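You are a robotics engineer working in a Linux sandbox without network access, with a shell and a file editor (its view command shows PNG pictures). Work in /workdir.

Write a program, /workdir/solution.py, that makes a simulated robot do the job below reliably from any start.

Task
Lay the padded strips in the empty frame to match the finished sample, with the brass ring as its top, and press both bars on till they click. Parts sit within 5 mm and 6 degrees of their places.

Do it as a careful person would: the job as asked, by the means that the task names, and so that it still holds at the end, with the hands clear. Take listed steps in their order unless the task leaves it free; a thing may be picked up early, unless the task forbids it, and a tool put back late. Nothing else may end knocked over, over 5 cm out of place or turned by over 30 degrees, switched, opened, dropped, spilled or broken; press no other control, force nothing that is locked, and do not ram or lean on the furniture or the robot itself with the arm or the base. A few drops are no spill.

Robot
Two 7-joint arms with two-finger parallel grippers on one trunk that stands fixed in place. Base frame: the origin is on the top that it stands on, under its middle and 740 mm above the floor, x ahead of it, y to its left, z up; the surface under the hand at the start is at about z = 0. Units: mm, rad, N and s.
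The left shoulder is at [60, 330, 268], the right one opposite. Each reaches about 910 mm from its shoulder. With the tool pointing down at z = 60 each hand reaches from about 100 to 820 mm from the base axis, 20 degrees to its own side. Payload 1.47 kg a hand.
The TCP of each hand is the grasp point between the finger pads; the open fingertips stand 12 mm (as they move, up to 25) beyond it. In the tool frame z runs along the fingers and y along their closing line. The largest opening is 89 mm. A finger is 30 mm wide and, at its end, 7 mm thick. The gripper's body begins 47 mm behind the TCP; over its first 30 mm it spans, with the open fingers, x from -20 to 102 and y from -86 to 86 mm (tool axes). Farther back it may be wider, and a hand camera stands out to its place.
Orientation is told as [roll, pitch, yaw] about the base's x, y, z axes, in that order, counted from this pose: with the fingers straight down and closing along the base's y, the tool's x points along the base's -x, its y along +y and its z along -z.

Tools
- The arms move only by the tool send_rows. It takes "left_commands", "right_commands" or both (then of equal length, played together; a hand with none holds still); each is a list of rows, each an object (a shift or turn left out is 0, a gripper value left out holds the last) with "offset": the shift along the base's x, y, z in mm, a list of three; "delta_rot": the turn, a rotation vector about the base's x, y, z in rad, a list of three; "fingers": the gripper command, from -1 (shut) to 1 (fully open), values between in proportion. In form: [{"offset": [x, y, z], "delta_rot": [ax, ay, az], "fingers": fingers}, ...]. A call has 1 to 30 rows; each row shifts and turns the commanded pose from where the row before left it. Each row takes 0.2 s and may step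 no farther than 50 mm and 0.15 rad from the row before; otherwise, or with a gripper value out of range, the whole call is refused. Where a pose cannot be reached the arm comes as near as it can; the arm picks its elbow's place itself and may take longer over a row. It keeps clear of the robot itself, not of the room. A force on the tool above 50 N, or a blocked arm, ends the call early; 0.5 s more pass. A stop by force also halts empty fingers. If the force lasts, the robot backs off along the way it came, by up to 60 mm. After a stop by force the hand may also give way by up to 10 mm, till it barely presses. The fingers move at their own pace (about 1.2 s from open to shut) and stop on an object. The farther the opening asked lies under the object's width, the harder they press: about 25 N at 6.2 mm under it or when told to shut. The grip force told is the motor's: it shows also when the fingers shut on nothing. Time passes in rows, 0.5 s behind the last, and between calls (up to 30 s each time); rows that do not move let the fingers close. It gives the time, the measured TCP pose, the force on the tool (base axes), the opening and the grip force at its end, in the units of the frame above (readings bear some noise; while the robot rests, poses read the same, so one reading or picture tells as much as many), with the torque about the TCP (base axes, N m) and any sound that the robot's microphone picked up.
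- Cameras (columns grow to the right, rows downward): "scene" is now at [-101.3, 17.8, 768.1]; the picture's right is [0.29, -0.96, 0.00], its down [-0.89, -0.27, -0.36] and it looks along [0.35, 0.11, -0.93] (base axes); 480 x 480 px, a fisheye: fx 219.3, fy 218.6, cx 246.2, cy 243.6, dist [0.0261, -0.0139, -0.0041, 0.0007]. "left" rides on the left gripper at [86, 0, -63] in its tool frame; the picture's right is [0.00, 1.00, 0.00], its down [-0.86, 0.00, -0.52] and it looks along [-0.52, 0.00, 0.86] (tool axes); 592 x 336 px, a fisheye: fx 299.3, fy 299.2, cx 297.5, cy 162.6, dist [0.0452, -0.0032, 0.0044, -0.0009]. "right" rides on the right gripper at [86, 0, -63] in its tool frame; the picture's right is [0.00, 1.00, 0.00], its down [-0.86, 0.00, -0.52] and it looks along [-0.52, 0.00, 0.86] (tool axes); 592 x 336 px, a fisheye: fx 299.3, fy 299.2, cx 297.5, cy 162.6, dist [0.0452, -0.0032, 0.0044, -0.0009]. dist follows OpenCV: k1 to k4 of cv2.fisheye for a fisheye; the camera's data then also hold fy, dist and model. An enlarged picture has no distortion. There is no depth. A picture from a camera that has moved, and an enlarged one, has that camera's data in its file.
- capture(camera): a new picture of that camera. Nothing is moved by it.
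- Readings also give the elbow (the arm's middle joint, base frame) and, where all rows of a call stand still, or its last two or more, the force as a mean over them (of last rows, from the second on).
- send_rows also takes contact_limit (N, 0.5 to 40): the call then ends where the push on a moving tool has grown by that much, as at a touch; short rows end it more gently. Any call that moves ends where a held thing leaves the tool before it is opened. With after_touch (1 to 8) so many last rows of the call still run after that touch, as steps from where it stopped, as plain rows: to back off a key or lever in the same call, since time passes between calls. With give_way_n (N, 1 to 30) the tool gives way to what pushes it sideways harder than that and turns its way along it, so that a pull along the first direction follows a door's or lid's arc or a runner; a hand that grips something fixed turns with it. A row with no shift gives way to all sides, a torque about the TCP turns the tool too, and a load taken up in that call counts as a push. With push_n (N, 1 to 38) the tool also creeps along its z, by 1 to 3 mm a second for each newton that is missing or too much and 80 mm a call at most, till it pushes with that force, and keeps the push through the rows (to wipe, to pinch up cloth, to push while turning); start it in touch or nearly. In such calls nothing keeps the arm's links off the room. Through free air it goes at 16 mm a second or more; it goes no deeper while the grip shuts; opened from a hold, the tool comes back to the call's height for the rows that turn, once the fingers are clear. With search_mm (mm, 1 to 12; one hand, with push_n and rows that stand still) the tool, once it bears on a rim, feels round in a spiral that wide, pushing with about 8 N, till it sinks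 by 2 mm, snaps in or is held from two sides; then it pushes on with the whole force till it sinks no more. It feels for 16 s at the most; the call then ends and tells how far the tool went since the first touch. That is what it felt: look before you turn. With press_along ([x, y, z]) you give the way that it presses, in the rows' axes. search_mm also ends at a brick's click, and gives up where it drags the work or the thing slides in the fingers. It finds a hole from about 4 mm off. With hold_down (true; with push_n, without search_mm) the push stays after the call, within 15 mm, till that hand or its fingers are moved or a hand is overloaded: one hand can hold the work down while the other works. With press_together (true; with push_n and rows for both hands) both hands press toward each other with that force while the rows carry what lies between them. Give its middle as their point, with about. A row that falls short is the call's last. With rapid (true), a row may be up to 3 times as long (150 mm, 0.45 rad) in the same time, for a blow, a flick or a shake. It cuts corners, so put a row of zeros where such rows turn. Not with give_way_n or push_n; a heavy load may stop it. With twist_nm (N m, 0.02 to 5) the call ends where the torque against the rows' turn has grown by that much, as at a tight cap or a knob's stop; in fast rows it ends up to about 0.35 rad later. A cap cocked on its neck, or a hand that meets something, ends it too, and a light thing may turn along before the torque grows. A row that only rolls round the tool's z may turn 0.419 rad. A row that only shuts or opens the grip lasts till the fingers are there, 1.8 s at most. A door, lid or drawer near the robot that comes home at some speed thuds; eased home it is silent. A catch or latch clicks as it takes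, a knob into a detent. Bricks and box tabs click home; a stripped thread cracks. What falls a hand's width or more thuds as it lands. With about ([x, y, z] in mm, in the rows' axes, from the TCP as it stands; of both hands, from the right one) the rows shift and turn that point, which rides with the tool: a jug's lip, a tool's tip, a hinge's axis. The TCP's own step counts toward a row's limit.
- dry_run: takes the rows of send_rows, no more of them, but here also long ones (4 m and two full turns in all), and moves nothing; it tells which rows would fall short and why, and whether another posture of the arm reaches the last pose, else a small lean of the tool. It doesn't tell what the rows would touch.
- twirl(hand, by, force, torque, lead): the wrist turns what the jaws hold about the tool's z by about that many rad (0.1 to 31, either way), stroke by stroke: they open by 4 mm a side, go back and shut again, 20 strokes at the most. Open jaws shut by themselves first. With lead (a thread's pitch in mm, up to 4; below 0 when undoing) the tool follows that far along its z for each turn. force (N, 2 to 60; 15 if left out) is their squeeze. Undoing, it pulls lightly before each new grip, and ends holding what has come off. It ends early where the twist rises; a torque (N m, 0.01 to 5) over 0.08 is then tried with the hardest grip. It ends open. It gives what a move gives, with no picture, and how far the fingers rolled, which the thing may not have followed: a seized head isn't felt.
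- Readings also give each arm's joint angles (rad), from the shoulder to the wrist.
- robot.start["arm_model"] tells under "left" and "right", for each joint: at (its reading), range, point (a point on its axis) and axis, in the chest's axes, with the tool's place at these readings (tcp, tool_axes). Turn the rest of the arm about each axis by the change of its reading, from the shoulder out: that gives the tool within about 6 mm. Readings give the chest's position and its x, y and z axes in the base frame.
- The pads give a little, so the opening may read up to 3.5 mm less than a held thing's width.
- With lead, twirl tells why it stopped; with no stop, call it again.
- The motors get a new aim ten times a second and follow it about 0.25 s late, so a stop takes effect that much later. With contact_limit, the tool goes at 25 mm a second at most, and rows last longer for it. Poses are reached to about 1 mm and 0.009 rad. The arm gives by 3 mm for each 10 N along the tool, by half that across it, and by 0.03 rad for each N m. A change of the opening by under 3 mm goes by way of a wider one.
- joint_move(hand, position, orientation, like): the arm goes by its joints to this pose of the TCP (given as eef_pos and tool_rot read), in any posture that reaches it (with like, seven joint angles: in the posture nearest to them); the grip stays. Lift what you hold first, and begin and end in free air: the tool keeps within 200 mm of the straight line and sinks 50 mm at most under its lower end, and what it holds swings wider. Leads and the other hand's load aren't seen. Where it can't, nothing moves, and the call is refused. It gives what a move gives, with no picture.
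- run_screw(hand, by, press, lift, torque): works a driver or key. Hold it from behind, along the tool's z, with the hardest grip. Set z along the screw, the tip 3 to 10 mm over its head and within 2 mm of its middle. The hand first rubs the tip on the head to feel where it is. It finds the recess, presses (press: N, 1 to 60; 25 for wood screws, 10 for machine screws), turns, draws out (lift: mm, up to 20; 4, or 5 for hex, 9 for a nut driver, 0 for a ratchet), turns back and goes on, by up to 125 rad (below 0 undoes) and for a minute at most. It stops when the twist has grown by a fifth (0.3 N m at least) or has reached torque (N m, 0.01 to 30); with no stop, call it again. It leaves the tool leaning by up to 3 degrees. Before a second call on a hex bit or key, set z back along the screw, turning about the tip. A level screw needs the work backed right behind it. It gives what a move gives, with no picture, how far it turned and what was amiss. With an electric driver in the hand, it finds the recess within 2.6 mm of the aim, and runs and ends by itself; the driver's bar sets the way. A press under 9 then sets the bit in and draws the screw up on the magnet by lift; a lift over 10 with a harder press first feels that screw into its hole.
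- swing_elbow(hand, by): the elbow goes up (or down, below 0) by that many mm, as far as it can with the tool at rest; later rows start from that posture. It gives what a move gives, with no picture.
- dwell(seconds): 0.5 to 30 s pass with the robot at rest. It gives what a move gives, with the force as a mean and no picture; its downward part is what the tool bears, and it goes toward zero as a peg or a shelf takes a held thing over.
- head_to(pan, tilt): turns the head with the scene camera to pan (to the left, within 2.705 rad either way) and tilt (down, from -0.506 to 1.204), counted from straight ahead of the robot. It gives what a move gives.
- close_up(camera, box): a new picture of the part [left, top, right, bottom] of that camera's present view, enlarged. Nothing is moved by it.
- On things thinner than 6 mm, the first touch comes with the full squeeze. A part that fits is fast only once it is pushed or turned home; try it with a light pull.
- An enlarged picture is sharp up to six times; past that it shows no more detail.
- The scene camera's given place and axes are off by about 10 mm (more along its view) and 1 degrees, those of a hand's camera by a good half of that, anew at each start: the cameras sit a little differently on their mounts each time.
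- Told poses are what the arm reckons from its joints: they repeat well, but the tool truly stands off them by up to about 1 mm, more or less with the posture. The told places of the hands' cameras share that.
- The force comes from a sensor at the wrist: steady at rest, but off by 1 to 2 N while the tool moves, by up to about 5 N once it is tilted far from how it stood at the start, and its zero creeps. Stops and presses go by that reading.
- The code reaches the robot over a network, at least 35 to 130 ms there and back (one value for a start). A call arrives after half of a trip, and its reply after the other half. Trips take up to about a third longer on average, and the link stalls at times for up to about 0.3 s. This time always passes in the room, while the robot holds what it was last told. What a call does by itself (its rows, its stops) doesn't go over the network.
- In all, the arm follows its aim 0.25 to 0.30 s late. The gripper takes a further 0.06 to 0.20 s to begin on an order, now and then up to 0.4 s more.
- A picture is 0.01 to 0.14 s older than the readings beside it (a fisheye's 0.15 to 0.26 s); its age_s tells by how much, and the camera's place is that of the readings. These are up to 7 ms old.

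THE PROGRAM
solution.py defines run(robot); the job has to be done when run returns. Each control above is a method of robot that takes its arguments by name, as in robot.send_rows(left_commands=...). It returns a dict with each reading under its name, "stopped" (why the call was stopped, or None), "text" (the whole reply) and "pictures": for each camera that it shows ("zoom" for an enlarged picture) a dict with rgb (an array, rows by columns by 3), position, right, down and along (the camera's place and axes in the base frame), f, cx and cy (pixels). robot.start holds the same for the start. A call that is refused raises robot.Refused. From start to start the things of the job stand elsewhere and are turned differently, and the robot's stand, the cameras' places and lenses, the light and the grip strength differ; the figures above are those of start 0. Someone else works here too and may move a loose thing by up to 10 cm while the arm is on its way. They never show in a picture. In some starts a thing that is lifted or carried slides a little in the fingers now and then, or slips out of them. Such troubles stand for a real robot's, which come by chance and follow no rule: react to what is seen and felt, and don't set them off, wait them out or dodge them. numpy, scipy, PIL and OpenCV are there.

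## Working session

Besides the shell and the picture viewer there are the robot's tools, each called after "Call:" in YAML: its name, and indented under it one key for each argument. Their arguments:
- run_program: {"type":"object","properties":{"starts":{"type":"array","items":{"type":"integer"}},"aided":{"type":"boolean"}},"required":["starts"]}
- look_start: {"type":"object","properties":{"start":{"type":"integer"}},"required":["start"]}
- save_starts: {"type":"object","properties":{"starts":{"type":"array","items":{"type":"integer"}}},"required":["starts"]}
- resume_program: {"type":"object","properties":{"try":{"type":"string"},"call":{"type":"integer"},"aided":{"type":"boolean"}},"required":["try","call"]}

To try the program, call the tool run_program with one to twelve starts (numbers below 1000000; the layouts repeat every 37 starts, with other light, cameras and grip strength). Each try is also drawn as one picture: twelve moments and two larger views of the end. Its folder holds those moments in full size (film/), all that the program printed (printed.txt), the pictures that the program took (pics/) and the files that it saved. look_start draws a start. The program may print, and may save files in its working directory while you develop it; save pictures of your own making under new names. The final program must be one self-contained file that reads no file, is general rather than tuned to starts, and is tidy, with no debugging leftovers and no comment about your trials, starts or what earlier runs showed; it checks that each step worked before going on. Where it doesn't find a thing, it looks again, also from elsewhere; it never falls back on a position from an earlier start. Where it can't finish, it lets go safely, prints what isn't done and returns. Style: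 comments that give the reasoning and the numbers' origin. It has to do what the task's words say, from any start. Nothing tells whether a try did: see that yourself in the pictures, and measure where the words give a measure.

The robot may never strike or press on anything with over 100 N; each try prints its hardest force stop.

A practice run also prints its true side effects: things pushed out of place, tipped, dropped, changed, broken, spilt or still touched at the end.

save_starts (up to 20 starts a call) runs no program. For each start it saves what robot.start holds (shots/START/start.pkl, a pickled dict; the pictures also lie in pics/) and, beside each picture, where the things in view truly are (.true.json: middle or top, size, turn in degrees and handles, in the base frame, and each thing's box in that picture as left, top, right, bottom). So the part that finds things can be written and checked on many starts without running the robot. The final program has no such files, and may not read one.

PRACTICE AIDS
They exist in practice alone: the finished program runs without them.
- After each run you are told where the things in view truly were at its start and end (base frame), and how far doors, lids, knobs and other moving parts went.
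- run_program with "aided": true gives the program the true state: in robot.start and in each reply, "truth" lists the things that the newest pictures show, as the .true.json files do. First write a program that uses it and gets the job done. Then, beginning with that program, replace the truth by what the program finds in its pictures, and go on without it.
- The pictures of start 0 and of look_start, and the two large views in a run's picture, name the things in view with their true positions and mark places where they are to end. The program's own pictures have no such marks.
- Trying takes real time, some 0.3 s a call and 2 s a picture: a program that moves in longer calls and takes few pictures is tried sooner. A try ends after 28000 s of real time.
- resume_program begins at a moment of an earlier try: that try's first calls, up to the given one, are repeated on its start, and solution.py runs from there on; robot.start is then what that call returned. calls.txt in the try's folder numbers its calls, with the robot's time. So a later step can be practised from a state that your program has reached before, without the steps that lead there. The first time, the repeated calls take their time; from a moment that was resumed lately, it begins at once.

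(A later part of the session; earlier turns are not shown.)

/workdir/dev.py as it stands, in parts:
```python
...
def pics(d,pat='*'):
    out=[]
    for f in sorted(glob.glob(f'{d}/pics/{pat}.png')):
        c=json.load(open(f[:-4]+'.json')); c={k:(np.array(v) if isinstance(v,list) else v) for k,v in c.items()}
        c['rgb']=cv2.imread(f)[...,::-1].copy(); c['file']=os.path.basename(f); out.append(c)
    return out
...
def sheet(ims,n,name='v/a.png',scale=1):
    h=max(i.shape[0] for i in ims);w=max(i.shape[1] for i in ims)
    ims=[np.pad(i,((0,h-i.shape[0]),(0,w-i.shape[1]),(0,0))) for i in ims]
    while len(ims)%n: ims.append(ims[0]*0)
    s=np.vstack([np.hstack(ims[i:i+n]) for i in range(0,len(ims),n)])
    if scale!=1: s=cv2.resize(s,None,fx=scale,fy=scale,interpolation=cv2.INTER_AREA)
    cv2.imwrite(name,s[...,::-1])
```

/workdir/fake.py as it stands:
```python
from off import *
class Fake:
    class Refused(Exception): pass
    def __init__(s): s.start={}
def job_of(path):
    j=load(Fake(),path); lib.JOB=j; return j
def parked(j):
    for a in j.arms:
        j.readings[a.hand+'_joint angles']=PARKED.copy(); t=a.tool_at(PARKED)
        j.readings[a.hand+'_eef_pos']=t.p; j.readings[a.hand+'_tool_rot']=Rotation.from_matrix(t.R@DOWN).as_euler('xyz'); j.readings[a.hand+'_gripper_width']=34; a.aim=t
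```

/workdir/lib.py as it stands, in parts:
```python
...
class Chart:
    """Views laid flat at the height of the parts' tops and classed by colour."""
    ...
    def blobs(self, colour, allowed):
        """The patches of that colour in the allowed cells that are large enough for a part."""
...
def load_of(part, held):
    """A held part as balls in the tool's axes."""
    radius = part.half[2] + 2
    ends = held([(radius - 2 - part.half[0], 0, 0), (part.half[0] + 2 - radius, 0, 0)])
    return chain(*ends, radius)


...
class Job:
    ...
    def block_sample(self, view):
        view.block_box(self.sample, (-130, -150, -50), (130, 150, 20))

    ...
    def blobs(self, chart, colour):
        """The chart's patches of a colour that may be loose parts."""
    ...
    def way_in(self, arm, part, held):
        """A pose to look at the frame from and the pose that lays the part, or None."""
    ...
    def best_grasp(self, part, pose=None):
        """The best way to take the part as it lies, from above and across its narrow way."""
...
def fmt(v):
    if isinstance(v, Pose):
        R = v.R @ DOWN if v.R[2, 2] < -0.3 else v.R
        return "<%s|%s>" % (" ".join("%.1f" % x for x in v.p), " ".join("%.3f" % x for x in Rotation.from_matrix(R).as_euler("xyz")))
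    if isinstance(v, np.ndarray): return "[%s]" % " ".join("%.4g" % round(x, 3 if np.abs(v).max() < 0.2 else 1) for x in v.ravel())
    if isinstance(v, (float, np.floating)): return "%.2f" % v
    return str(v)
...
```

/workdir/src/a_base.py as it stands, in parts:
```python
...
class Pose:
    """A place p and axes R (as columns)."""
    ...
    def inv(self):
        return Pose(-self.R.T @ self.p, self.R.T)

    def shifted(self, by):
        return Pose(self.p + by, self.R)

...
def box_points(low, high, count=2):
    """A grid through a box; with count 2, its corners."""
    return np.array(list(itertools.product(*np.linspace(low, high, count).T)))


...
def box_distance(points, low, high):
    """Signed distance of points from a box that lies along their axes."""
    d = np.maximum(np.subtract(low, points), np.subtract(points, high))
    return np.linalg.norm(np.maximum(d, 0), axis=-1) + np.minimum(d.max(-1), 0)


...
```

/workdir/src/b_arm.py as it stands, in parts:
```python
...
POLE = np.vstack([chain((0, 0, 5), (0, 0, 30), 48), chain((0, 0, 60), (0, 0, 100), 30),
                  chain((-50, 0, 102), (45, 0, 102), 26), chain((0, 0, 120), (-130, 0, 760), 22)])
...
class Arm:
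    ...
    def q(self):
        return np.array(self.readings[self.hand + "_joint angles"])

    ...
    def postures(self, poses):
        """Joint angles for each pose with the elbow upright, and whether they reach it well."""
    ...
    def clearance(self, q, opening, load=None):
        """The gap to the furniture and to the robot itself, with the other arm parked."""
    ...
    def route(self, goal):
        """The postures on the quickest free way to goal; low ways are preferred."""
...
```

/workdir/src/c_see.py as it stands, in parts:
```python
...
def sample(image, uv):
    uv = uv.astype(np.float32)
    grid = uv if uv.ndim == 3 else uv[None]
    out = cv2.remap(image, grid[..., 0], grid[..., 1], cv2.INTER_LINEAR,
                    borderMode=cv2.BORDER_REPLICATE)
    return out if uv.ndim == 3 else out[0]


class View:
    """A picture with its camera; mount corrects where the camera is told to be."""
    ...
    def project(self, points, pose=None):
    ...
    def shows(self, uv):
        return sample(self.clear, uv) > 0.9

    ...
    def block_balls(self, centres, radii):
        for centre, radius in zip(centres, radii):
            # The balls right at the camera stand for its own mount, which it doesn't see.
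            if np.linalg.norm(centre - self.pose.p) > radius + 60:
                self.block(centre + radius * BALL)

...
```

View /workdir/v/a.png

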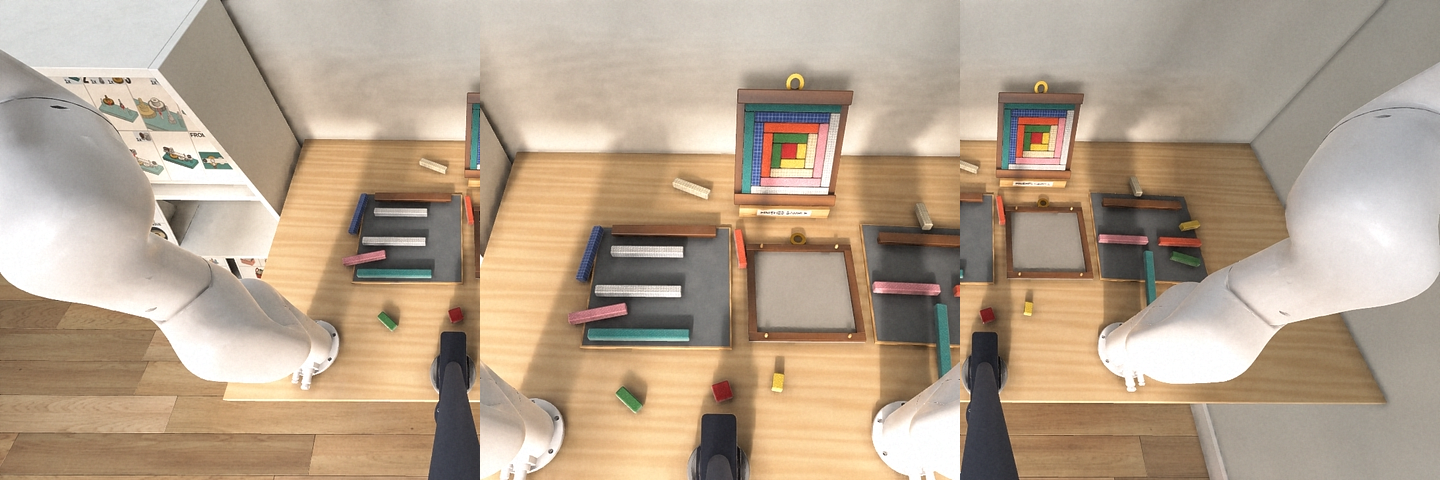

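```bash
cd /workdir && cat > t20.py <<'E'
from fake import *
import sys
def chart_of(run,k=7):
    j=job_of(run+'/prep.pkl'); parked(j)
    fs=[os.path.basename(f)[:-4] for f in sorted(glob.glob(run+'/pics/*zoom.png'))][k:k+3]
    V=[View(pics(run,f)[0],j.scene_mount) for f in fs]
    body = np.vstack([POLE] + [arm.body() for arm in j.arms])
    for v in V: v.block_balls(body[:, :3], body[:, 3] + 8); j.block_sample(v)
    j.chart=Chart(V,(-40,-1020),(820,1020)); return j,V
def flat(ch):
    im=np.zeros(ch.points.shape,np.float32)
    for i,v in enumerate(ch.views): m=(ch.source==i)&ch.seen; im[m]=sample(v.rgb,v.project(ch.points))[m]
    return im.astype(np.uint8)
if __name__=='__main__':
    j,V=chart_of(sys.argv[1]); ch=j.chart
    g=lambda a:np.dstack([a*255]*3).astype(np.uint8)
    im=flat(ch)
    for pose,lo,hi in j.furniture: m=np.abs(box_distance(pose.inv()(ch.points),lo,hi))<2; im[m]=(255,0,0)
    sheet([x[::-1,::-1] for x in (im,g(ch.like['wood']),g(ch.like['white']))],1)
    for xy in ((622,66),(542,-456),(341,162),(437,152)):
        p=np.array([(*xy,16.)])+(0,0,0)
        for v in V:
            if v.shows(v.project(p))[0]: print(xy,sample(v.colour,v.project(p+box_points((-8,-8,0),(8,8,0),3)[::3])).round(2)[[2,4,6]].tolist())
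    for b in j.blobs(ch,'white'): print(fmt(b.pose),b.length,b.cut)
E
python t20.py runs/023_start2
cat > t21.py <<'E'
from fake import *
j=job_of('runs/023_start29/p17.pkl'); parked(j); a=j.arms[1]; p=j.parts[18]
for b in j.furniture: print(fmt(b[0]),np.round(b[1]),np.round(b[2]))
p.pose=Pose((555.0,-351.5,15.6),Rotation.from_euler('xyz',(0.124,0.05,0.056)).as_matrix())
g=j.best_grasp(p); print(fmt(g.tool),fmt(g.held),g.direct)
a.load=load_of(p,g.held); t=g.tool.shifted(Z*55); q=a.postures([t])[0][0]
j.readings['right_joint angles']=q; j.readings['right_gripper_width']=26
w=j.way_in(a,p,g.held); print(fmt(w[0]),fmt(w[1])); goal=a.postures([w[0]])[0][0]; print(q.round(2),goal.round(2))
Q=np.linspace(q,goal,12); print(a.clearance(Q,26).round())
try: print(a.route(goal))
except Trouble as e: print(e)
E
python t21.py
```

```text
(622, 66) [[-0.09000000357627869, 0.09000000357627869, 0.33000001311302185], [-0.07999999821186066, 0.07999999821186066, 0.2199999988079071], [0.009999999776482582, -0.019999999552965164, -0.12999999523162842]]
(622, 66) [[-0.11999999731779099, 0.12999999523162842, 0.20999999344348907], [-0.10000000149011612, 0.11999999731779099, 0.07999999821186066], [-0.0, -0.0, -0.33000001311302185]]
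(542, -456) [[-0.10000000149011612, 0.10000000149011612, -0.20999999344348907], [-0.09000000357627869, 0.09000000357627869, -0.1599999964237213], [-0.0, -0.0, -0.07999999821186066]]
(542, -456) [[-0.10000000149011612, 0.11999999731779099, 0.03999999910593033], [-0.07999999821186066, 0.07999999821186066, 0.07000000029802322], [-0.009999999776482582, -0.0, 0.12999999523162842]]
(341, 162) [[-0.1599999964237213, 0.25999999046325684, -0.8600000143051147], [-0.18000000715255737, 0.25999999046325684, 0.25], [-0.17000000178813934, 0.25, 0.25]]
(341, 162) [[-0.17000000178813934, 0.2800000011920929, -1.0499999523162842], [-0.18000000715255737, 0.28999999165534973, 0.12999999523162842], [-0.17000000178813934, 0.27000001072883606, 0.11999999731779099]]
(437, 152) [[-0.18000000715255737, 0.25999999046325684, -0.18000000715255737], [-0.17000000178813934, 0.25999999046325684, 0.20999999344348907], [-0.15000000596046448, 0.23999999463558197, 0.1899999976158142]]
(437, 152) [[-0.18000000715255737, 0.30000001192092896, -0.1599999964237213], [-0.17000000178813934, 0.28999999165534973, 0.10999999940395355], [-0.17000000178813934, 0.27000001072883606, 0.07999999821186066]]
<272.5 531.8 16.0|0.000 0.000 0.576> 83.68143620879509 False
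<261.7 516.2 16.0|0.000 0.000 2.271> 71.25921254200188 False
<270.0 582.5 16.0|0.000 0.000 0.000> 25.22003392883464 False
<318.6 -249.8 16.0|0.000 0.000 2.802> 98.81484506382961 False
<347.5 155.0 16.0|0.000 0.000 1.571> 167.66598177397242 False
<440.0 145.0 16.0|0.000 0.000 1.571> 147.80833048991252 False
<485.3 548.0 16.0|0.000 0.000 1.107> 37.4761850606528 False
<513.8 -450.0 16.0|0.000 0.000 3.142> 24.25029042961195 False
<612.5 58.8 16.0|0.000 0.000 1.107> 84.26254966106907 False
<0.0 0.0 0.0|0.000 0.000 0.000> [  728. -3000. -1000.] [3000. 3000. 3000.]
<0.0 0.0 0.0|0.000 0.000 0.000> [-3000. -3000. -1000.] [3000. -858. 3000.]
<0.0 0.0 0.0|0.000 0.000 0.000> [  250.   490. -1000.] [3000. 3000. 3000.]
<611.4 -184.8 126.5|1.131 0.027 -1.515> [-118 -125 -200] [118 145   8]
<611.4 -184.8 0.0|0.000 0.000 -1.515> [-105  -75    0] [105 150  35]
<497.5 -357.9 44.3|0.124 0.050 0.056> <-59.1 0.0 26.0|0.000 0.000 -0.000> True
<343.7 -123.3 112.0|0.000 0.000 -1.563> <239.0 -97.0 49.0|0.000 0.000 -1.563>
[-0.11  0.14  0.    2.27  0.16  0.81  2.87] [ 0.63 -0.21  0.    2.63 -0.    0.72 -0.95]
[ 26. -67. -21.  38.  67.  63.  63.  70.  85. 108. 138. 134.]
the right arm finds no free way
```

View /workdir/v/a.png

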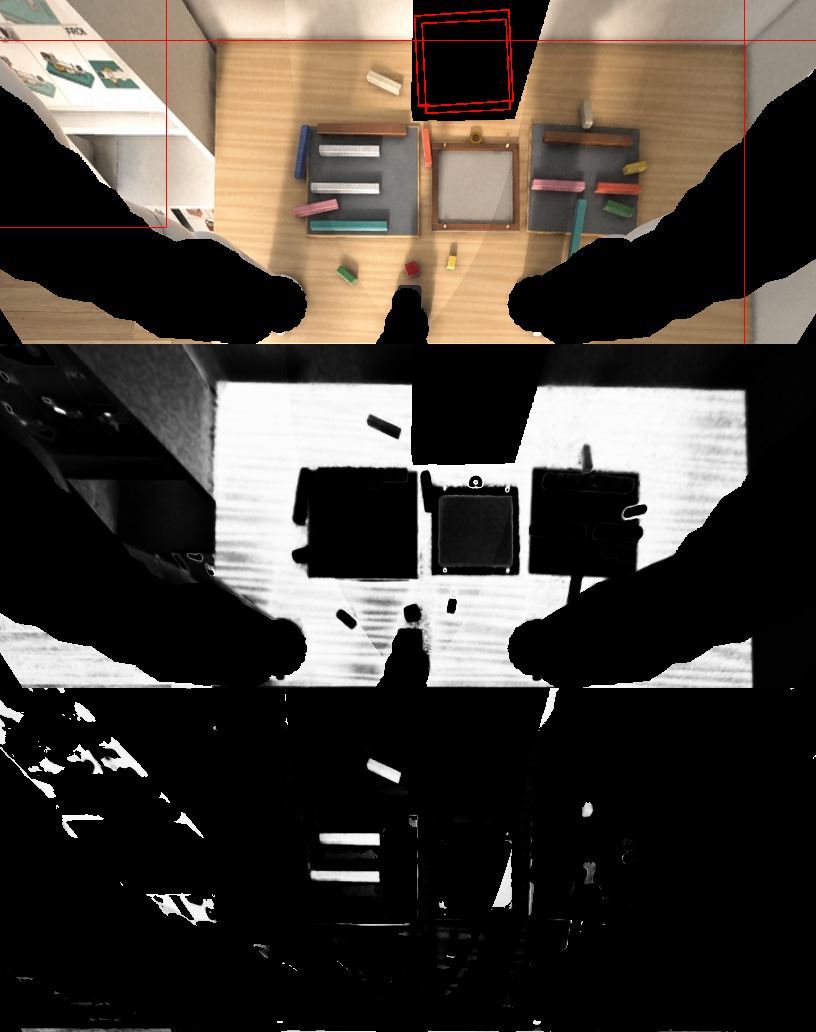

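```bash
cd /workdir && for s in 4 29; do grep -h "inspect" runs/023_start$s/printed.txt | cut -c6-150; done; grep -h "in hand" runs/023_start*/printed.txt | awk '{print $NF}' | cut -d= -f2 | sort -n | tr '\n' ' '; grep -h "calibrated" runs/023_start*/printed.txt
```

```text
#116 inspect <0.8 -1.6 0.0|0.000 0.000 -0.009> o=0.95 e=[-1 1] f=1.00 at=[256.8 228.3 15] truth=[257.0, 231.0, 15.0],88.0,0
#151 inspect <-0.8 -1.2 -0.0|-0.000 0.000 -0.001> o=0.89 e=[0.8 -1] f=1.00 at=[339.2 149.8 15] truth=[341.0, 151.0, 15.0],-2.0,0
#206 inspect <1.2 -0.8 0.0|-0.000 -0.000 -0.006> o=0.99 e=[-1 1] f=0.97 at=[277.5 227 15] truth=[277.0, 229.0, 15.0],88.0,0
#260 inspect <2.3 -0.4 0.0|0.000 -0.000 -0.008> o=0.99 e=[1 -1] f=0.97 at=[344.4 168.8 15] truth=[344.0, 171.0, 15.0],178.0,0
#358 inspect <-0.0 -0.4 0.0|-0.000 -0.000 -0.001> o=0.99 e=[-1 -1] f=0.58 at=[296.1 229.7 15] truth=[297.0, 229.0, 15.0],-92.0,0
#392 inspect <0.9 -0.5 0.0|-0.000 -0.000 -0.006> o=0.90 e=[1 -1] f=0.66 at=[343.5 188.9 15] truth=[343.0, 191.0, 15.0],-1.0,0
#422 inspect <0.3 -1.9 0.0|0.000 0.000 0.006> o=0.98 e=[-1 1] f=0.92 at=[315 227.3 15] truth=[315.0, 229.0, 15.0],88.0,0
#449 inspect <0.4 -0.2 -0.0|-0.000 -0.000 -0.037> o=0.97 e=[1 -1] f=0.92 at=[341.9 210.7 15] truth=[344.0, 212.0, 15.0],-3.0,0
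#474 inspect <1.6 -1.3 -0.0|0.000 0.000 -0.018> o=0.98 e=[-1 1] f=1.00 at=[341.5 236.1 15] truth=[343.0, 236.0, 15.0],177.0,0
#504 inspect <-0.2 -1.1 -0.0|0.000 0.000 0.011> o=0.96 e=[1 -1] f=0.93 at=[334.6 260.5 15] truth=[335.0, 263.0, 15.0],178.0,0
#535 inspect <-0.6 0.8 -0.0|0.000 -0.000 0.006> o=0.98 e=[-1 1] f=0.97 at=[371.5 235.5 15] truth=[343.0, 190.0, 15.0],-2.0,0
#568 inspect <-1.2 0.2 0.0|-0.000 -0.000 -0.014> o=0.97 e=[1 -1] f=1.00 at=[333.3 283.5 15] truth=[335.0, 284.0, 15.0],-2.0,0
#596 inspect <0.3 -0.1 -0.0|0.000 0.000 -0.023> o=0.96 e=[-1 -1] f=1.00 at=[388.9 235.7 15] truth=[344.0, 170.0, 15.0],178.0,0
#625 inspect <0.3 -1.2 -0.0|0.000 0.000 -0.003> o=0.95 e=[1 -1] f=0.96 at=[335.1 301.8 15] truth=[337.0, 303.0, 15.0],-2.0,0
#652 inspect <0.3 -1.1 -0.0|0.000 0.000 -0.000> o=0.92 e=[-1 1] f=0.98 at=[408.2 234 15] truth=[408.0, 235.0, 15.0],88.0,0
#687 inspect <0.3 -0.4 -0.0|0.000 -0.000 0.004> o=0.95 e=[1 -1] f=0.99 at=[335.8 322.8 15] truth=[337.0, 323.0, 15.0],178.0,0
#719 inspect <-0.6 0.6 0.0|0.000 0.000 0.001> o=0.95 e=[-1 1] f=1.00 at=[429.7 233.1 15] truth=[429.0, 234.0, 15.0],-92.0,0
#98 inspect <0.2 -1.1 0.0|0.000 0.000 0.001> o=0.87 e=[-1 0.9] f=1.00 at=[257.2 -164.9 15] truth=[258.0, -165.0, 15.0],-90.0,0
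#129 inspect <-0.9 -1.1 -0.0|-0.000 0.000 0.001> o=0.84 e=[0.8 -1] f=1.00 at=[343.7 -242.4 15] truth=[344.0, -241.0, 15.0],0.0,0
#156 inspect <0.0 -0.4 0.0|-0.000 0.000 0.006> o=0.99 e=[-1 -1] f=1.00 at=[277.5 -165.6 15] truth=[278.0, -166.0, 15.0],90.0,0
#181 inspect <-0.4 -0.3 0.0|0.000 -0.000 -0.003> o=0.99 e=[1 -1] f=0.99 at=[344.2 -221.9 15] truth=[344.0, -221.0, 15.0],0.0,0
#216 inspect <0.6 -1.0 0.0|0.000 0.000 0.002> o=0.99 e=[-1 1] f=0.63 at=[297.1 -165.5 15] truth=[298.0, -165.0, 15.0],90.0,0
#246 inspect <-1.5 -1.5 0.0|0.000 -0.000 -0.023> o=0.95 e=[1 -1] f=0.65 at=[343.1 -203 15] truth=[343.0, -202.0, 15.0],0.0,0
#273 inspect <-0.3 -1.1 0.0|-0.000 0.000 0.032> o=0.94 e=[-1 1] f=0.93 at=[317.1 -164.6 15] truth=[318.0, -164.0, 15.0],91.0,0
#297 inspect <-1.3 -1.4 -0.0|-0.000 0.000 -0.005> o=0.97 e=[1 -1] f=1.00 at=[342.3 -182.5 15] truth=[342.0, -181.0, 15.0],180.0,0
#347 inspect <0.5 -0.7 0.0|-0.001 -0.000 0.052> o=0.89 e=[-1 1] f=1.00 at=[343.6 -155.3 15] truth=[343.0, -154.0, 15.0],-87.0,0
#372 inspect <-1.1 -0.3 -0.0|0.000 -0.000 -0.019> o=0.95 e=[1 -1] f=0.99 at=[333 -129.5 15] truth=[334.0, -129.0, 15.0],180.0,0
#405 inspect <-0.3 -0.2 -0.0|0.000 0.000 0.010> o=0.94 e=[-1 1] f=0.96 at=[369.9 -154.7 15] truth=[343.0, -202.0, 15.0],0.0,0
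#430 inspect <-0.3 0.8 0.0|0.000 -0.000 -0.018> o=0.94 e=[1 -1] f=1.00 at=[334 -108.8 15] truth=[334.0, -109.0, 15.0],0.0,0
#457 inspect <0.6 -0.0 0.0|-0.000 0.000 0.005> o=0.97 e=[-1 1] f=1.00 at=[390.1 -155.8 15] truth=[344.0, -222.0, 15.0],0.0,0
#484 inspect <-0.6 -0.5 -0.0|-0.000 0.000 0.003> o=0.92 e=[1 -1] f=0.96 at=[333.5 -89.7 15] truth=[333.0, -89.0, 15.0],0.0,0
#534 inspect <-1.3 -1.3 -0.0|-0.000 -0.000 0.004> o=0.93 e=[-1 -1] f=1.00 at=[408.5 -153.3 15] truth=[410.0, -155.0, 15.0],90.0,0
#594 inspect <-0.1 -0.2 0.0|0.000 -0.000 0.006> o=0.92 e=[1 -1] f=0.99 at=[333.2 -69.3 15] truth=[334.0, -70.0, 15.0],-180.0,0
#628 inspect <-0.2 2.9 0.0|-0.000 0.000 0.031> o=0.78 e=[1 -1] f=1.00 at=[432.6 -154.4 15] truth=[430.0, -157.0, 19.0],-90.0,2
#664 inspect <0.1 0.0 -0.0|0.000 0.000 -0.001> o=0.97 e=[1 -1] f=1.00 at=[430 -154.8 15] truth=[429.0, -155.0, 15.0],-90.0,0
0.32 0.33 0.34 0.34 0.35 0.35 0.36 0.38 0.44 0.49 0.52 0.55 0.57 0.58 0.59 0.61 0.63 0.64 0.64 0.67 0.69 0.70 0.70 0.70 0.73 0.75 0.76 0.77 0.78 0.79 0.81 0.82 0.84 0.85 0.85 0.86 0.87 0.88 0.88 0.88 0.89 0.89 0.89 0.89 0.90 0.90 0.90 0.91 0.91 0.91 0.91 0.91 0.92 0.92 0.92 0.92 0.93 0.93 0.93 0.94 0.94 0.95 0.95 0.95 0.95 0.95 0.96 0.96 0.97 0.97 0.97 0.97 0.97 0.97 0.99   37 #30 calibrated right <340.9 225.0 0.0|0.000 0.000 -1.579> mount=[6.3 5.1 -8.4 -0.7 -0 -1] tip=0.18
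  68 #53 calibrated left <341.0 225.1 0.0|0.000 0.000 -1.584> mount=[-0.3 4 9.3 0.3 -0.3 -0.3] tip=0.58
  38 #30 calibrated left <352.0 -168.9 0.0|0.000 0.000 -1.557> mount=[1.1 0.1 8 -0.6 1.2 -0.8] tip=-0.12
  69 #53 calibrated right <351.8 -169.1 0.0|0.000 0.000 -1.563> mount=[-6 1.4 2.6 -0.2 0.1 -0.5] tip=0.38
  38 #30 calibrated left <344.1 -155.1 0.0|0.000 0.000 -1.567> mount=[-7 -3.8 0.7 0.5 -0.3 -0.4] tip=0.18
  68 #53 calibrated right <344.4 -155.3 0.0|0.000 0.000 -1.572> mount=[1 2.4 -6.5 -0 -0 -0.5] tip=0.18
  37 #30 calibrated right <344.3 235.8 0.0|0.000 0.000 -1.604> mount=[-2.7 -3.8 0.4 -1.3 0.3 -1.4] tip=0.18
  69 #53 calibrated left <343.0 237.1 0.0|0.000 0.000 -1.609> mount=[-5.5 4.4 -13.6 0.5 0.1 0.7] tip=-0.32
```

```bash
cd /workdir && wc -l src/*.py && cat src/a_base.py && cat r1.py | head -60
```

```text
   160 src/a_base.py
   319 src/b_arm.py
   323 src/c_see.py
   262 src/d_chart.py
   835 src/e_job.py
    82 src/z_debug.py
  1981 total
"""Lays a log-cabin patchwork of padded strips in a frame and presses its two bars on.

Units are mm, rad, N and s; places are in the robot's base frame unless a name says otherwise.

The frame has about a millimetre of play, while the arm stops up to a millimetre off its aim.
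So no strip is aimed straight into its slot: each is held by its top edge, lowered a little
off its place, slid against what already lies there, and only then let go.
"""
import copy
import itertools
from dataclasses import dataclass

import cv2
import numpy as np
from scipy.ndimage import gaussian_filter
from scipy.optimize import linear_sum_assignment, minimize
from scipy.sparse.csgraph import dijkstra
from scipy.spatial.transform import Rotation

X, Y, Z = np.eye(3)
HANDS = ("left", "right")

# The tool's axes with the fingers straight down and no turn, as the task defines them.
DOWN = np.diag([-1.0, 1.0, -1.0])


class Trouble(Exception):
    """A step didn't work; the caller looks again and tries another way."""


# ---------------------------------------------------------------------------- geometry

def turn(axis, angle):
    """The rotation matrix about a unit axis."""
    return cv2.Rodrigues(np.asarray(axis, float) * angle)[0]


def rotvec(R):
    return Rotation.from_matrix(R).as_rotvec()


def unit(v):
    return v / np.linalg.norm(v, axis=-1, keepdims=True)


def wrap(angle):
    return (angle + np.pi) % (2 * np.pi) - np.pi


class Pose:
    """A place p and axes R (as columns)."""

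    def __init__(self, p=(0, 0, 0), R=None):
        self.p = np.array(p, float)
        self.R = np.eye(3) if R is None else np.array(R, float)

    @staticmethod
    def flat(x, y, z, yaw):
        return Pose((x, y, z), turn(Z, yaw))

    def __matmul__(self, other):
        return Pose(self(other.p), self.R @ other.R)

    def __call__(self, points):
        return np.asarray(points, float) @ self.R.T + self.p

    def inv(self):
        return Pose(-self.R.T @ self.p, self.R.T)

    def shifted(self, by):
        return Pose(self.p + by, self.R)

    def nudged(self, six):
        """Shifted along and turned about its own axes."""
        return self @ Pose(six[:3], turn(six[3:], 1.0))

    @property
    def yaw(self):
        return np.arctan2(self.R[1, 0], self.R[0, 0])


def box_points(low, high, count=2):
    """A grid through a box; with count 2, its corners."""
    return np.array(list(itertools.product(*np.linspace(low, high, count).T)))


# Directions all round, which stand for a ball's surface.
BALL = unit(box_points((-1, -1, -1), (1, 1, 1), 4))
# The same for the eighth of a ball that rounds a corner.
ROUNDING = unit(np.vstack([np.eye(3), [(1, 1, 1)], *itertools.permutations((0.87, 0.5, 0))]))


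def box_distance(points, low, high):
    """Signed distance of points from a box that lies along their axes."""
    d = np.maximum(np.subtract(low, points), np.subtract(points, high))
    return np.linalg.norm(np.maximum(d, 0), axis=-1) + np.minimum(d.max(-1), 0)


def solve(residuals, x, spread, rounds=3, noise=0.5):
    """Gauss-Newton from x that heeds little what lies far out (Cauchy weights).

    Each unknown is believed to lie within its spread of zero. Errors along an edge go
    together, so all the points count only as much as 40 independent ones would.
    """
    x, spread = np.array(x, float), np.asarray(spread, float)
    for _ in range(rounds):
        r = residuals(x)
        J = np.stack([(residuals(x + step) - r) / 1e-3 for step in np.diag(spread * 1e-3)], 1)
        scale = max(noise, np.median(np.abs(r))) * 2
        w = 40 / len(r) / noise ** 2 / (1 + (r / scale) ** 2)
        x -= spread * np.linalg.solve(J.T * w @ J + np.eye(len(x)), J.T * w @ r + x / spread)
    return x


# ---------------------------------------------------------------------------- the parts

# Sizes measured on the parts; heights count from the table.
WIDE, HIGH, SQUARE = 20.0, 18.0, 32.0   # a strip's width and height; the middle patch's side
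PLATE, INSET = 1.5, 2.0                 # its backing's thickness, and how far that stands back
FLOOR, RAIL, TRAY = 6.0, 14.0, 8.0      # the frame's felt, the top of its rails, a tray's top
INNER, OUTER = 96.6, 112.4              # half the frame's width inside and outside its rails
RING = 126.0                            # from the frame's middle to the ring's
PEG_ALONG, PEG_ACROSS = 82.0, 104.5     # the four pegs, on the ring's rail and the one opposite
PEG = 8.0                               # how far they stand up from the rails
BAR = (225.0, 26.0, 18.0)               # a bar's length, its cap's width, its height
STEM, CAP = 14.4, 6.0                   # the width of a bar's stem and its cap's thickness
CLUTTER = 36.0                          # nothing loose on the table stands higher


class Part:
    """A strip or a bar. Its own x runs along it, its z toward its padded face or cap."""

    def __init__(self, colour, size, slot):
        self.colour, self.size, self.slot = colour, np.array(size, float), slot
        self.half = self.size / 2
        self.is_bar = colour == "brown"
        self.pose = None       # where it was last seen
        self.done = False
        self.mirages = []      # places where a closer look showed something else or nothing
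        self.failed = []       # grasps that the arm didn't get into
        self.misfits = 0       # how often it didn't go into its place
        self.not_up = None     # the axis that a grip showed isn't the upright one
        # Each is a rounded body on a plain foot: the cap on the stem, the pad on the backing.
        x, y, z = self.half
        if self.is_bar:
            self.waist, radius, foot = z - CAP, 1.5, (x - 1, STEM / 2)
        else:
            self.waist, radius, foot = PLATE - z, 3.0, (x - INSET, y - INSET)
        self.foot = box_points((-foot[0], -foot[1], -z), (*foot, self.waist))
        core = box_points((radius - x, radius - y, self.waist + radius), self.half - radius)
        signs = box_points((-1, -1, -1), (1, 1, 1))
        self.body = (core[:, None] + radius * signs[:, None] * ROUNDING).reshape(-1, 3)

    def __str__(self):
        return "a bar" if self.is_bar else f"the {self.colour} piece of {self.size[0]:.0f} mm"

    def resting(self, x, y, R, ground):
        """Its pose with the axes R when it rests on the ground."""
        return Pose((x, y, ground + self.half @ np.abs(R[2])), R)


def run(robot):
    global JOB
    job = JOB = Job(Spy(robot))
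    try:
        job.prepare()
        save(job, 'prep')
        for k, p in enumerate(job.parts):
            job.put_in(p)
            save(job, 'p%02d' % k); note('saved', k, real=time.time() - T0)
        job.survey()
    except Exception as e:
        import traceback
        print('END', e, traceback.format_exc()[-900:])
    print('\n' * 3000)
```

```bash
cd /workdir && cat src/b_arm.py
```

```text
# ---------------------------------------------------------------------------- the arms

# Straight up, an arm is out of the other's way and hides little from the scene camera.
PARKED = np.array([0.8, -0.1, 0.0, 0.6, 0.0, 0.5, 0.0])

# The links as chains of balls, read off pictures of the arm standing straight up:
# the joint that carries it, from, to (from the shoulder, y toward the other arm) and radius.
LINKS = [(1, (0, 0, 0), (0, 10, 0), 55), (2, (0, 75, 0), (0, 60, 100), 52),
         (2, (0, 60, 100), (0, 0, 170), 50), (3, (0, 0, 170), (52, 0, 293), 52),
         (4, (52, -70, 293), (-25, -65, 320), 48), (4, (-25, -65, 320), (-25, -30, 430), 46),
         (4, (-25, -30, 430), (-25, 0, 500), 46), (5, (-25, 0, 500), (-25, -10, 635), 45),
         (5, (-25, -10, 635), (-25, -50, 635), 45), (6, (-25, 0, 635), (-101, 0, 635), 45),
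         (6, (-101, 0, 635), (-101, 0, 740), 42)]


def chain(a, b, radius):
    """Balls (x, y, z, radius) along a line, no farther apart than their radius."""
    count = int(np.linalg.norm(np.subtract(b, a)) / radius) + 2
    return np.linspace((*a, radius), (*b, radius), count)


# The scene camera's pole, with its foot and the bracket above that.
POLE = np.vstack([chain((0, 0, 5), (0, 0, 30), 48), chain((0, 0, 60), (0, 0, 100), 30),
                  chain((-50, 0, 102), (45, 0, 102), 26), chain((0, 0, 120), (-130, 0, 760), 22)])


NO_LOAD = np.zeros((0, 4))


def fingertip(opening):
    """How far the tips stand beyond the TCP: each finger swings on a link of 55 mm."""
    return np.sqrt(55 ** 2 - ((opening - 18) / 2) ** 2) - 30.04


def hand_balls(opening):
    """The gripper with its camera as balls in the tool's axes."""
    tip, y = fingertip(opening), opening / 2
    balls = [(0, 0, -75, 35), (0, 0, -110, 40), (88, 0, -68, 18), (55, 0, -85, 20),
             (-38, 0, -90, 20)]
    for s in (1, -1):
        balls += [(x, s * (y + 3.5), tip - 3.5, 3.5) for x in (-11.5, 0, 11.5)]
        balls += [(x, s * (y + 7), tip - 24, 7) for x in (-8, 8)]
        balls += [(0, s * (y + 14), tip - 45, 14), (0, s * (y + 26), -50, 16)]
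    return np.array(balls, float)


def ball_gaps(a, b):
    """For each set of balls in a, the least gap to any ball in b."""
    apart = np.sqrt(np.maximum((a[..., :3] ** 2).sum(-1)[..., None] + (b[:, :3] ** 2).sum(-1)
                               - 2 * a[..., :3] @ b[:, :3].T, 0))
    return (apart - a[..., 3:] - b[:, 3]).min((-1, -2))


def box_gaps(balls, boxes):
    """For each set of balls, the least gap to any of the boxes (pose, low, high)."""
    gaps = [(box_distance(pose.inv()(balls[..., :3]), low, high) - balls[..., 3]).min(-1)
            for pose, low, high in boxes]
    return np.min(gaps + [np.full(balls.shape[:-2], 1e3)], 0)


class Arm:
    """One arm: what it can reach, what it would meet, and its moves."""

    def __init__(self, robot, hand, readings, furniture):
        self.robot, self.hand, self.readings, self.furniture = robot, hand, readings, furniture
        model = robot.start["arm_model"][hand]
        chest = Pose(robot.start["chest position"], np.array(robot.start["chest axes"]).T)
        self.limits = np.array(model["range"]).T
        self.points, self.axes = chest(model["point"]), unit(np.array(model["axis"]) @ chest.R.T)
        self.tcp = chest @ Pose(model["tcp"], np.array(model["tool_axes"]).T)
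        # The model is told for the start's angles; move it to where all angles are zero.
        R, p = self.links(-np.array([model["at"]]))
        self.points = np.einsum("ijk,ik->ij", R[0, :7], self.points) + p[0, :7]
        self.axes = np.einsum("ijk,ik->ij", R[0, :7], self.axes)
        self.tcp = Pose(p[0, 7], R[0, 7]) @ self.tcp
        self.shoulder = self.points[0]
        inward = (1, -np.sign(self.shoulder[1]), 1)
        chains = [chain(self.shoulder + np.multiply(a, inward),
                        self.shoulder + np.multiply(b, inward), r) for _, a, b, r in LINKS]
        self.link_balls = np.vstack(chains)
        self.link_of = np.concatenate([[link[0]] * len(c) for link, c in zip(LINKS, chains)])
        self.column = chain((*self.shoulder[:2], 45), self.shoulder, 50)
        self.foot = np.array([(*(self.shoulder * (1, 1, 0) + 50 * turn(Z, a) @ X), 14)
                              for a in np.arange(0, 2 * np.pi, np.pi / 8)])
        self.other = None
        self.mount = np.zeros(6)      # the correction of its camera's told place
        self.tip_error = 0.0          # how much farther its tips reach than the camera says
        self.load = NO_LOAD           # what it carries, as balls in the tool's axes
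        self.clicks = 0               # how many the microphone has picked up during its moves
        self.aim = self.pose          # the pose last commanded; rows count from there

    @property
    def pose(self):
        R = Rotation.from_euler("xyz", self.readings[self.hand + "_tool_rot"]).as_matrix()
        return Pose(self.readings[self.hand + "_eef_pos"], R @ DOWN)

    @property
    def q(self):
        return np.array(self.readings[self.hand + "_joint angles"])

    @property
    def opening(self):
        return float(np.clip(self.readings[self.hand + "_gripper_width"], 0, 89))

    @property
    def force(self):
        return np.array(self.readings[self.hand + "_ft_force"])

    def links(self, q):
        """How each link is turned and shifted from the zero posture, for many postures."""
        R, p = [np.tile(np.eye(3), (len(q), 1, 1))], [np.zeros((len(q), 3))]
        for point, axis, angle in zip(self.points, self.axes, q.T):
            K, angle = np.cross(np.eye(3), axis), angle[:, None, None]
            step = np.eye(3) + np.sin(angle) * K + (1 - np.cos(angle)) * (K @ K)
            p.append(p[-1] + np.einsum("nij,nj->ni", R[-1], point - step @ point))
            R.append(R[-1] @ step)
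        return np.stack(R, 1), np.stack(p, 1)

    def tool_at(self, q):
        R, p = self.links(q[None])
        return Pose(p[0, 7], R[0, 7]) @ self.tcp

    def postures(self, poses):
        """Joint angles for each pose with the elbow upright, and whether they reach it well."""
        goal_p, goal_R = np.array([t.p for t in poses]), np.array([t.R for t in poses])
        out = goal_p - 200 * goal_R[:, :, 2] - self.shoulder
        bearing = np.arctan2(out[:, 1], out[:, 0])
        yaw = np.arctan2(-goal_R[:, 0, 1], goal_R[:, 1, 1])
        q = np.tile([0, 0.3, 0, 1.8, 0, 1.0, 0], (len(poses), 1))
        q[:, 0], q[:, 6] = np.sign(self.axes[0, 2]) * np.array([bearing,
                                                                wrap(np.pi - yaw + bearing)])
        for _ in range(22):
            R, p = self.links(q)
            tcp = R[:, 7] @ self.tcp.p + p[:, 7]
            twist = np.cross(R[:, 7] @ self.tcp.R, goal_R, axis=1).sum(2) / 2
            error = np.hstack([(goal_p - tcp) / 300, twist])
            axes = np.einsum("nijk,ik->nij", R[:, :7], self.axes)
            levers = tcp[:, None] - np.einsum("nijk,ik->nij", R[:, :7], self.points) - p[:, :7]
            Jt = np.concatenate([np.cross(axes, levers) / 300, axes], 2)
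            Jt[:, 2] = 0
            step = (Jt @ np.linalg.solve(Jt.transpose(0, 2, 1) @ Jt + 1e-3 * np.eye(6),
                                         error[..., None]))[..., 0]
            q += step / np.maximum(np.abs(step).max(1, keepdims=True) / 0.4, 1)
        q[:, 6] = wrap(q[:, 6])
        # Close to a joint's end or with a straight arm, rows make the elbow swing far out.
        room = np.minimum(q - self.limits[0], self.limits[1] - q)
        return q, ((np.abs(error).max(1) < 1e-3) & (room.min(1) > 0.12) & (room[:, 6] > 0.2)
                   & (q[:, 3] > 0.62) & (np.abs(q[:, 4]) < 2))

    def balls(self, q, opening, load=None):
        """The balls of the links and those of the hand with its load, for many postures."""
        R, p = self.links(q)
        hand = np.vstack([hand_balls(opening), self.load if load is None else load])
        links = np.einsum("nijk,ik->nij", R[:, self.link_of], self.link_balls[:, :3])
        in_hand = self.tcp(hand[:, :3]) @ R[:, 7].transpose(0, 2, 1) + p[:, 7:]
        return [np.dstack([centres, np.tile(radii, (len(q), 1))]) for centres, radii in
                ((links + p[:, self.link_of], self.link_balls[:, 3]), (in_hand, hand[:, 3]))]

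    def body(self, q=None):
        links, hand = self.balls((self.q if q is None else q)[None], self.opening)
        return np.vstack([self.foot, self.column, links[0], hand[0]])

    def clearance(self, q, opening, load=None):
        """The gap to the furniture and to the robot itself, with the other arm parked."""
        links, hand = self.balls(q, opening, load)
        moving = np.concatenate([links, hand], 1)
        forearm = np.concatenate([links[:, self.link_of >= 5], hand], 1)
        # The controller keeps a hand 15 to 38 mm off the arms' columns, by how it is turned.
        # What lies between these counts as only just clear.
        column = np.minimum(ball_gaps(forearm, self.column), ball_gaps(moving, self.other.column))
        # The furniture is known from the scene camera only, to about 10 mm.
        return np.min([box_gaps(moving, self.furniture) - 10,
                       np.maximum(column - 38, (column - 15) / 10), ball_gaps(hand, self.foot),
                       ball_gaps(moving, np.vstack([POLE, self.other.body(PARKED)])) - 8,
                       (links[..., 2] - links[..., 3]).min(1) - CLUTTER], 0)

    def feasible(self, poses, opening, load=None):
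        q, reached = self.postures(poses)
        gaps = np.full(len(q), -1e3)
        if reached.any():
            gaps[reached] = self.clearance(q[reached], opening, load)
        return q, gaps

    def call(self, control, **arguments):
        try:
            reply = getattr(self.robot, control)(**arguments)
        except self.robot.Refused as why:
            raise Trouble(f"{control} was refused: {why}") from None
        self.readings.update(reply)
        self.clicks += any(line.startswith("heard") and ("snap" in line or "click" in line)
                           for line in reply["text"].splitlines())
        return reply

    def move(self, *poses, opening=None, step=30.0, **options):
        """In straight lines through the poses, step mm a row; the fingers move meanwhile."""
        rows, last = [], self.aim
        for pose in poses:
            shift, twist = pose.p - last.p, rotvec(pose.R @ last.R.T)
            count = int(max(np.linalg.norm(shift) / step, np.linalg.norm(twist) / 0.1)) + 1
            rows += [{"offset": (shift / count).tolist(), "delta_rot": (twist / count).tolist()}
                     for _ in range(count)]
            last = pose
        if opening is not None:
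            rows[0]["fingers"] = opening / 44.5 - 1
        reply = self.call("send_rows", **{self.hand + "_commands": rows}, **options)
        strayed = np.linalg.norm(self.pose.p - last.p) > 4
        self.aim = self.pose if reply["stopped"] or strayed else last
        if not options and (reply["stopped"] or strayed):
            note("short", self.pose, last, reply["text"][-300:])
            raise Trouble(f"the {self.hand} arm fell short: {reply['stopped']}")
        return reply

    def feel(self, pose, newtons=4.0, step=4.0):
        """Slowly to the pose, stopping at a touch; tells whether it got there freely."""
        reply = self.move(pose, step=step, contact_limit=newtons)
        return not reply["stopped"] and np.linalg.norm(self.pose.p - pose.p) < 3

    def settle(self, pose, within=0.35):
        """The joints stick about a millimetre short of their aim, so it aims past by the miss."""
        rest = self.force
        for _ in range(3):
            shift, twist = pose.p - self.pose.p, rotvec(pose.R @ self.pose.R.T)
            if (max(np.abs(shift).max(), 80 * np.abs(twist).max()) < within
                    or np.linalg.norm(self.force - rest) > 5):
                break
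            self.move(Pose(self.aim.p + shift, turn(twist, 1.0) @ self.aim.R))

    def grip(self, opening):
        self.call("send_rows", **{self.hand + "_commands": [{"fingers": opening / 44.5 - 1}]})

    def passable(self, a, b):
        """Whether the joints can go straight from a to b, no nearer to things than at its ends."""
        q = np.linspace(a, b, int(np.abs(b - a).max() / 0.04) + 2)
        gaps, hand = self.clearance(q, self.opening), self.balls(q, self.opening)[1]
        heights = (hand[..., 2] - hand[..., 3]).min(1)
        R, p = self.links(q)
        tcp = R[:, 7] @ self.tcp.p + p[:, 7]
        # The last two are joint_move's own bounds of 200 and 50 mm, with a margin.
        return (gaps.min() > min(15, gaps[0], gaps[-1]) - 2
                and heights.min() > min(CLUTTER + 10, heights[0], heights[-1]) - 2
                and np.linalg.norm(tcp - np.linspace(tcp[0], tcp[-1], len(q)), axis=1).max() < 180
                and tcp[:, 2].min() > min(tcp[0, 2], tcp[-1, 2]) - 40)

    def route(self, goal):
        """The postures on the quickest free way to goal; low ways are preferred."""
        start = self.q
        if self.passable(start, goal):
            return [goal]
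        poses = []
        for share in (0, 0.33, 0.5, 0.67, 1):
            tool = self.tool_at(start + share * (goal - start))
            out = (tool.p - self.shoulder) * (1, 1, 0)
            R = turn(Z, np.arctan2(-tool.R[0, 1], tool.R[1, 1])) @ DOWN
            for z, pull in itertools.product((125, 210, 360), (0, 1)):
                p = tool.p + pull * (380 * unit(out) - out)
                poses.append(Pose((p[0], p[1], z), R))
        q, gaps = self.feasible(poses, self.opening)
        nodes = np.vstack([start, goal, PARKED, q[gaps > 10]])
        heights = np.array([self.tool_at(n).p[2] for n in nodes])
        # Seconds at 0.8 rad/s and one for each stop; a dropped part falls less from a low way.
        cost = np.abs(nodes[:, None] - nodes).max(-1) / 0.8 + 1 + heights / 200
        checked = set()
        while True:
            total, before = dijkstra(cost, indices=0, return_predecessors=True)
            if np.isinf(total[1]):
                raise Trouble(f"the {self.hand} arm finds no free way")
            way = [1]
            while way[0]:
                way.insert(0, before[way[0]])
            for leg in zip(way, way[1:]):
                if leg not in checked and not self.passable(*nodes[list(leg)]):
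                    cost[leg] = np.inf
                    break
                checked.add(leg)
            else:
                return list(nodes[way[1:]])

    def joint_move(self, q, pose=None):
        pose = pose or self.tool_at(q)
        rpy = Rotation.from_matrix(pose.R @ DOWN).as_euler("xyz")
        reply = self.call("joint_move", hand=self.hand, position=pose.p.tolist(),
                          orientation=rpy.tolist(), like=q.tolist())
        self.aim = self.pose if reply["stopped"] else pose
        if reply["stopped"]:
            raise Trouble(f"the {self.hand} arm was stopped: {reply['stopped']}")

    def park(self):
        if np.abs(self.q - PARKED)[:6].max() > 0.25:
            for q in self.route(np.append(PARKED[:6], self.q[6] / 2)):
                self.joint_move(q)

    def travel(self, pose):
        """To the pose through free air, once the other arm is out of the way."""
        self.other.park()
        q, reached = self.postures([pose])
        if not reached[0]:
            raise Trouble(f"the {self.hand} arm can't reach {pose.p.round()}")
        way = self.route(q[0])
        for via in way[:-1]:
            self.joint_move(via)
        self.joint_move(way[-1], pose)

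    def look(self, box=None):
        """A picture from the hand, without what the fingers and the robot's own body hide."""
        # A picture is up to 0.26 s old, so the arm must have stood still for that long.
        self.call("dwell", seconds=0.5)
        if box:
            picture = self.robot.close_up(camera=self.hand, box=box)["pictures"]["zoom"]
        else:
            picture = self.robot.capture(camera=self.hand)["pictures"][self.hand]
        view = View(picture, self.mount)
        y, tip = self.opening / 2, fingertip(self.opening)
        for s, (x, thick, back) in itertools.product((1, -1), ((16, 9, -1), (16, 19, 16),
                                                               (18, 30, 36), (20, 45, 52))):
            view.block_box(self.pose, (-x, s * (y - 0.5), -45), (x, s * (y + thick), tip - back))
        body = np.vstack([POLE, self.foot, self.column, self.other.foot, self.other.column])
        view.block_balls(body[:, :3], body[:, 3])
        return view
```

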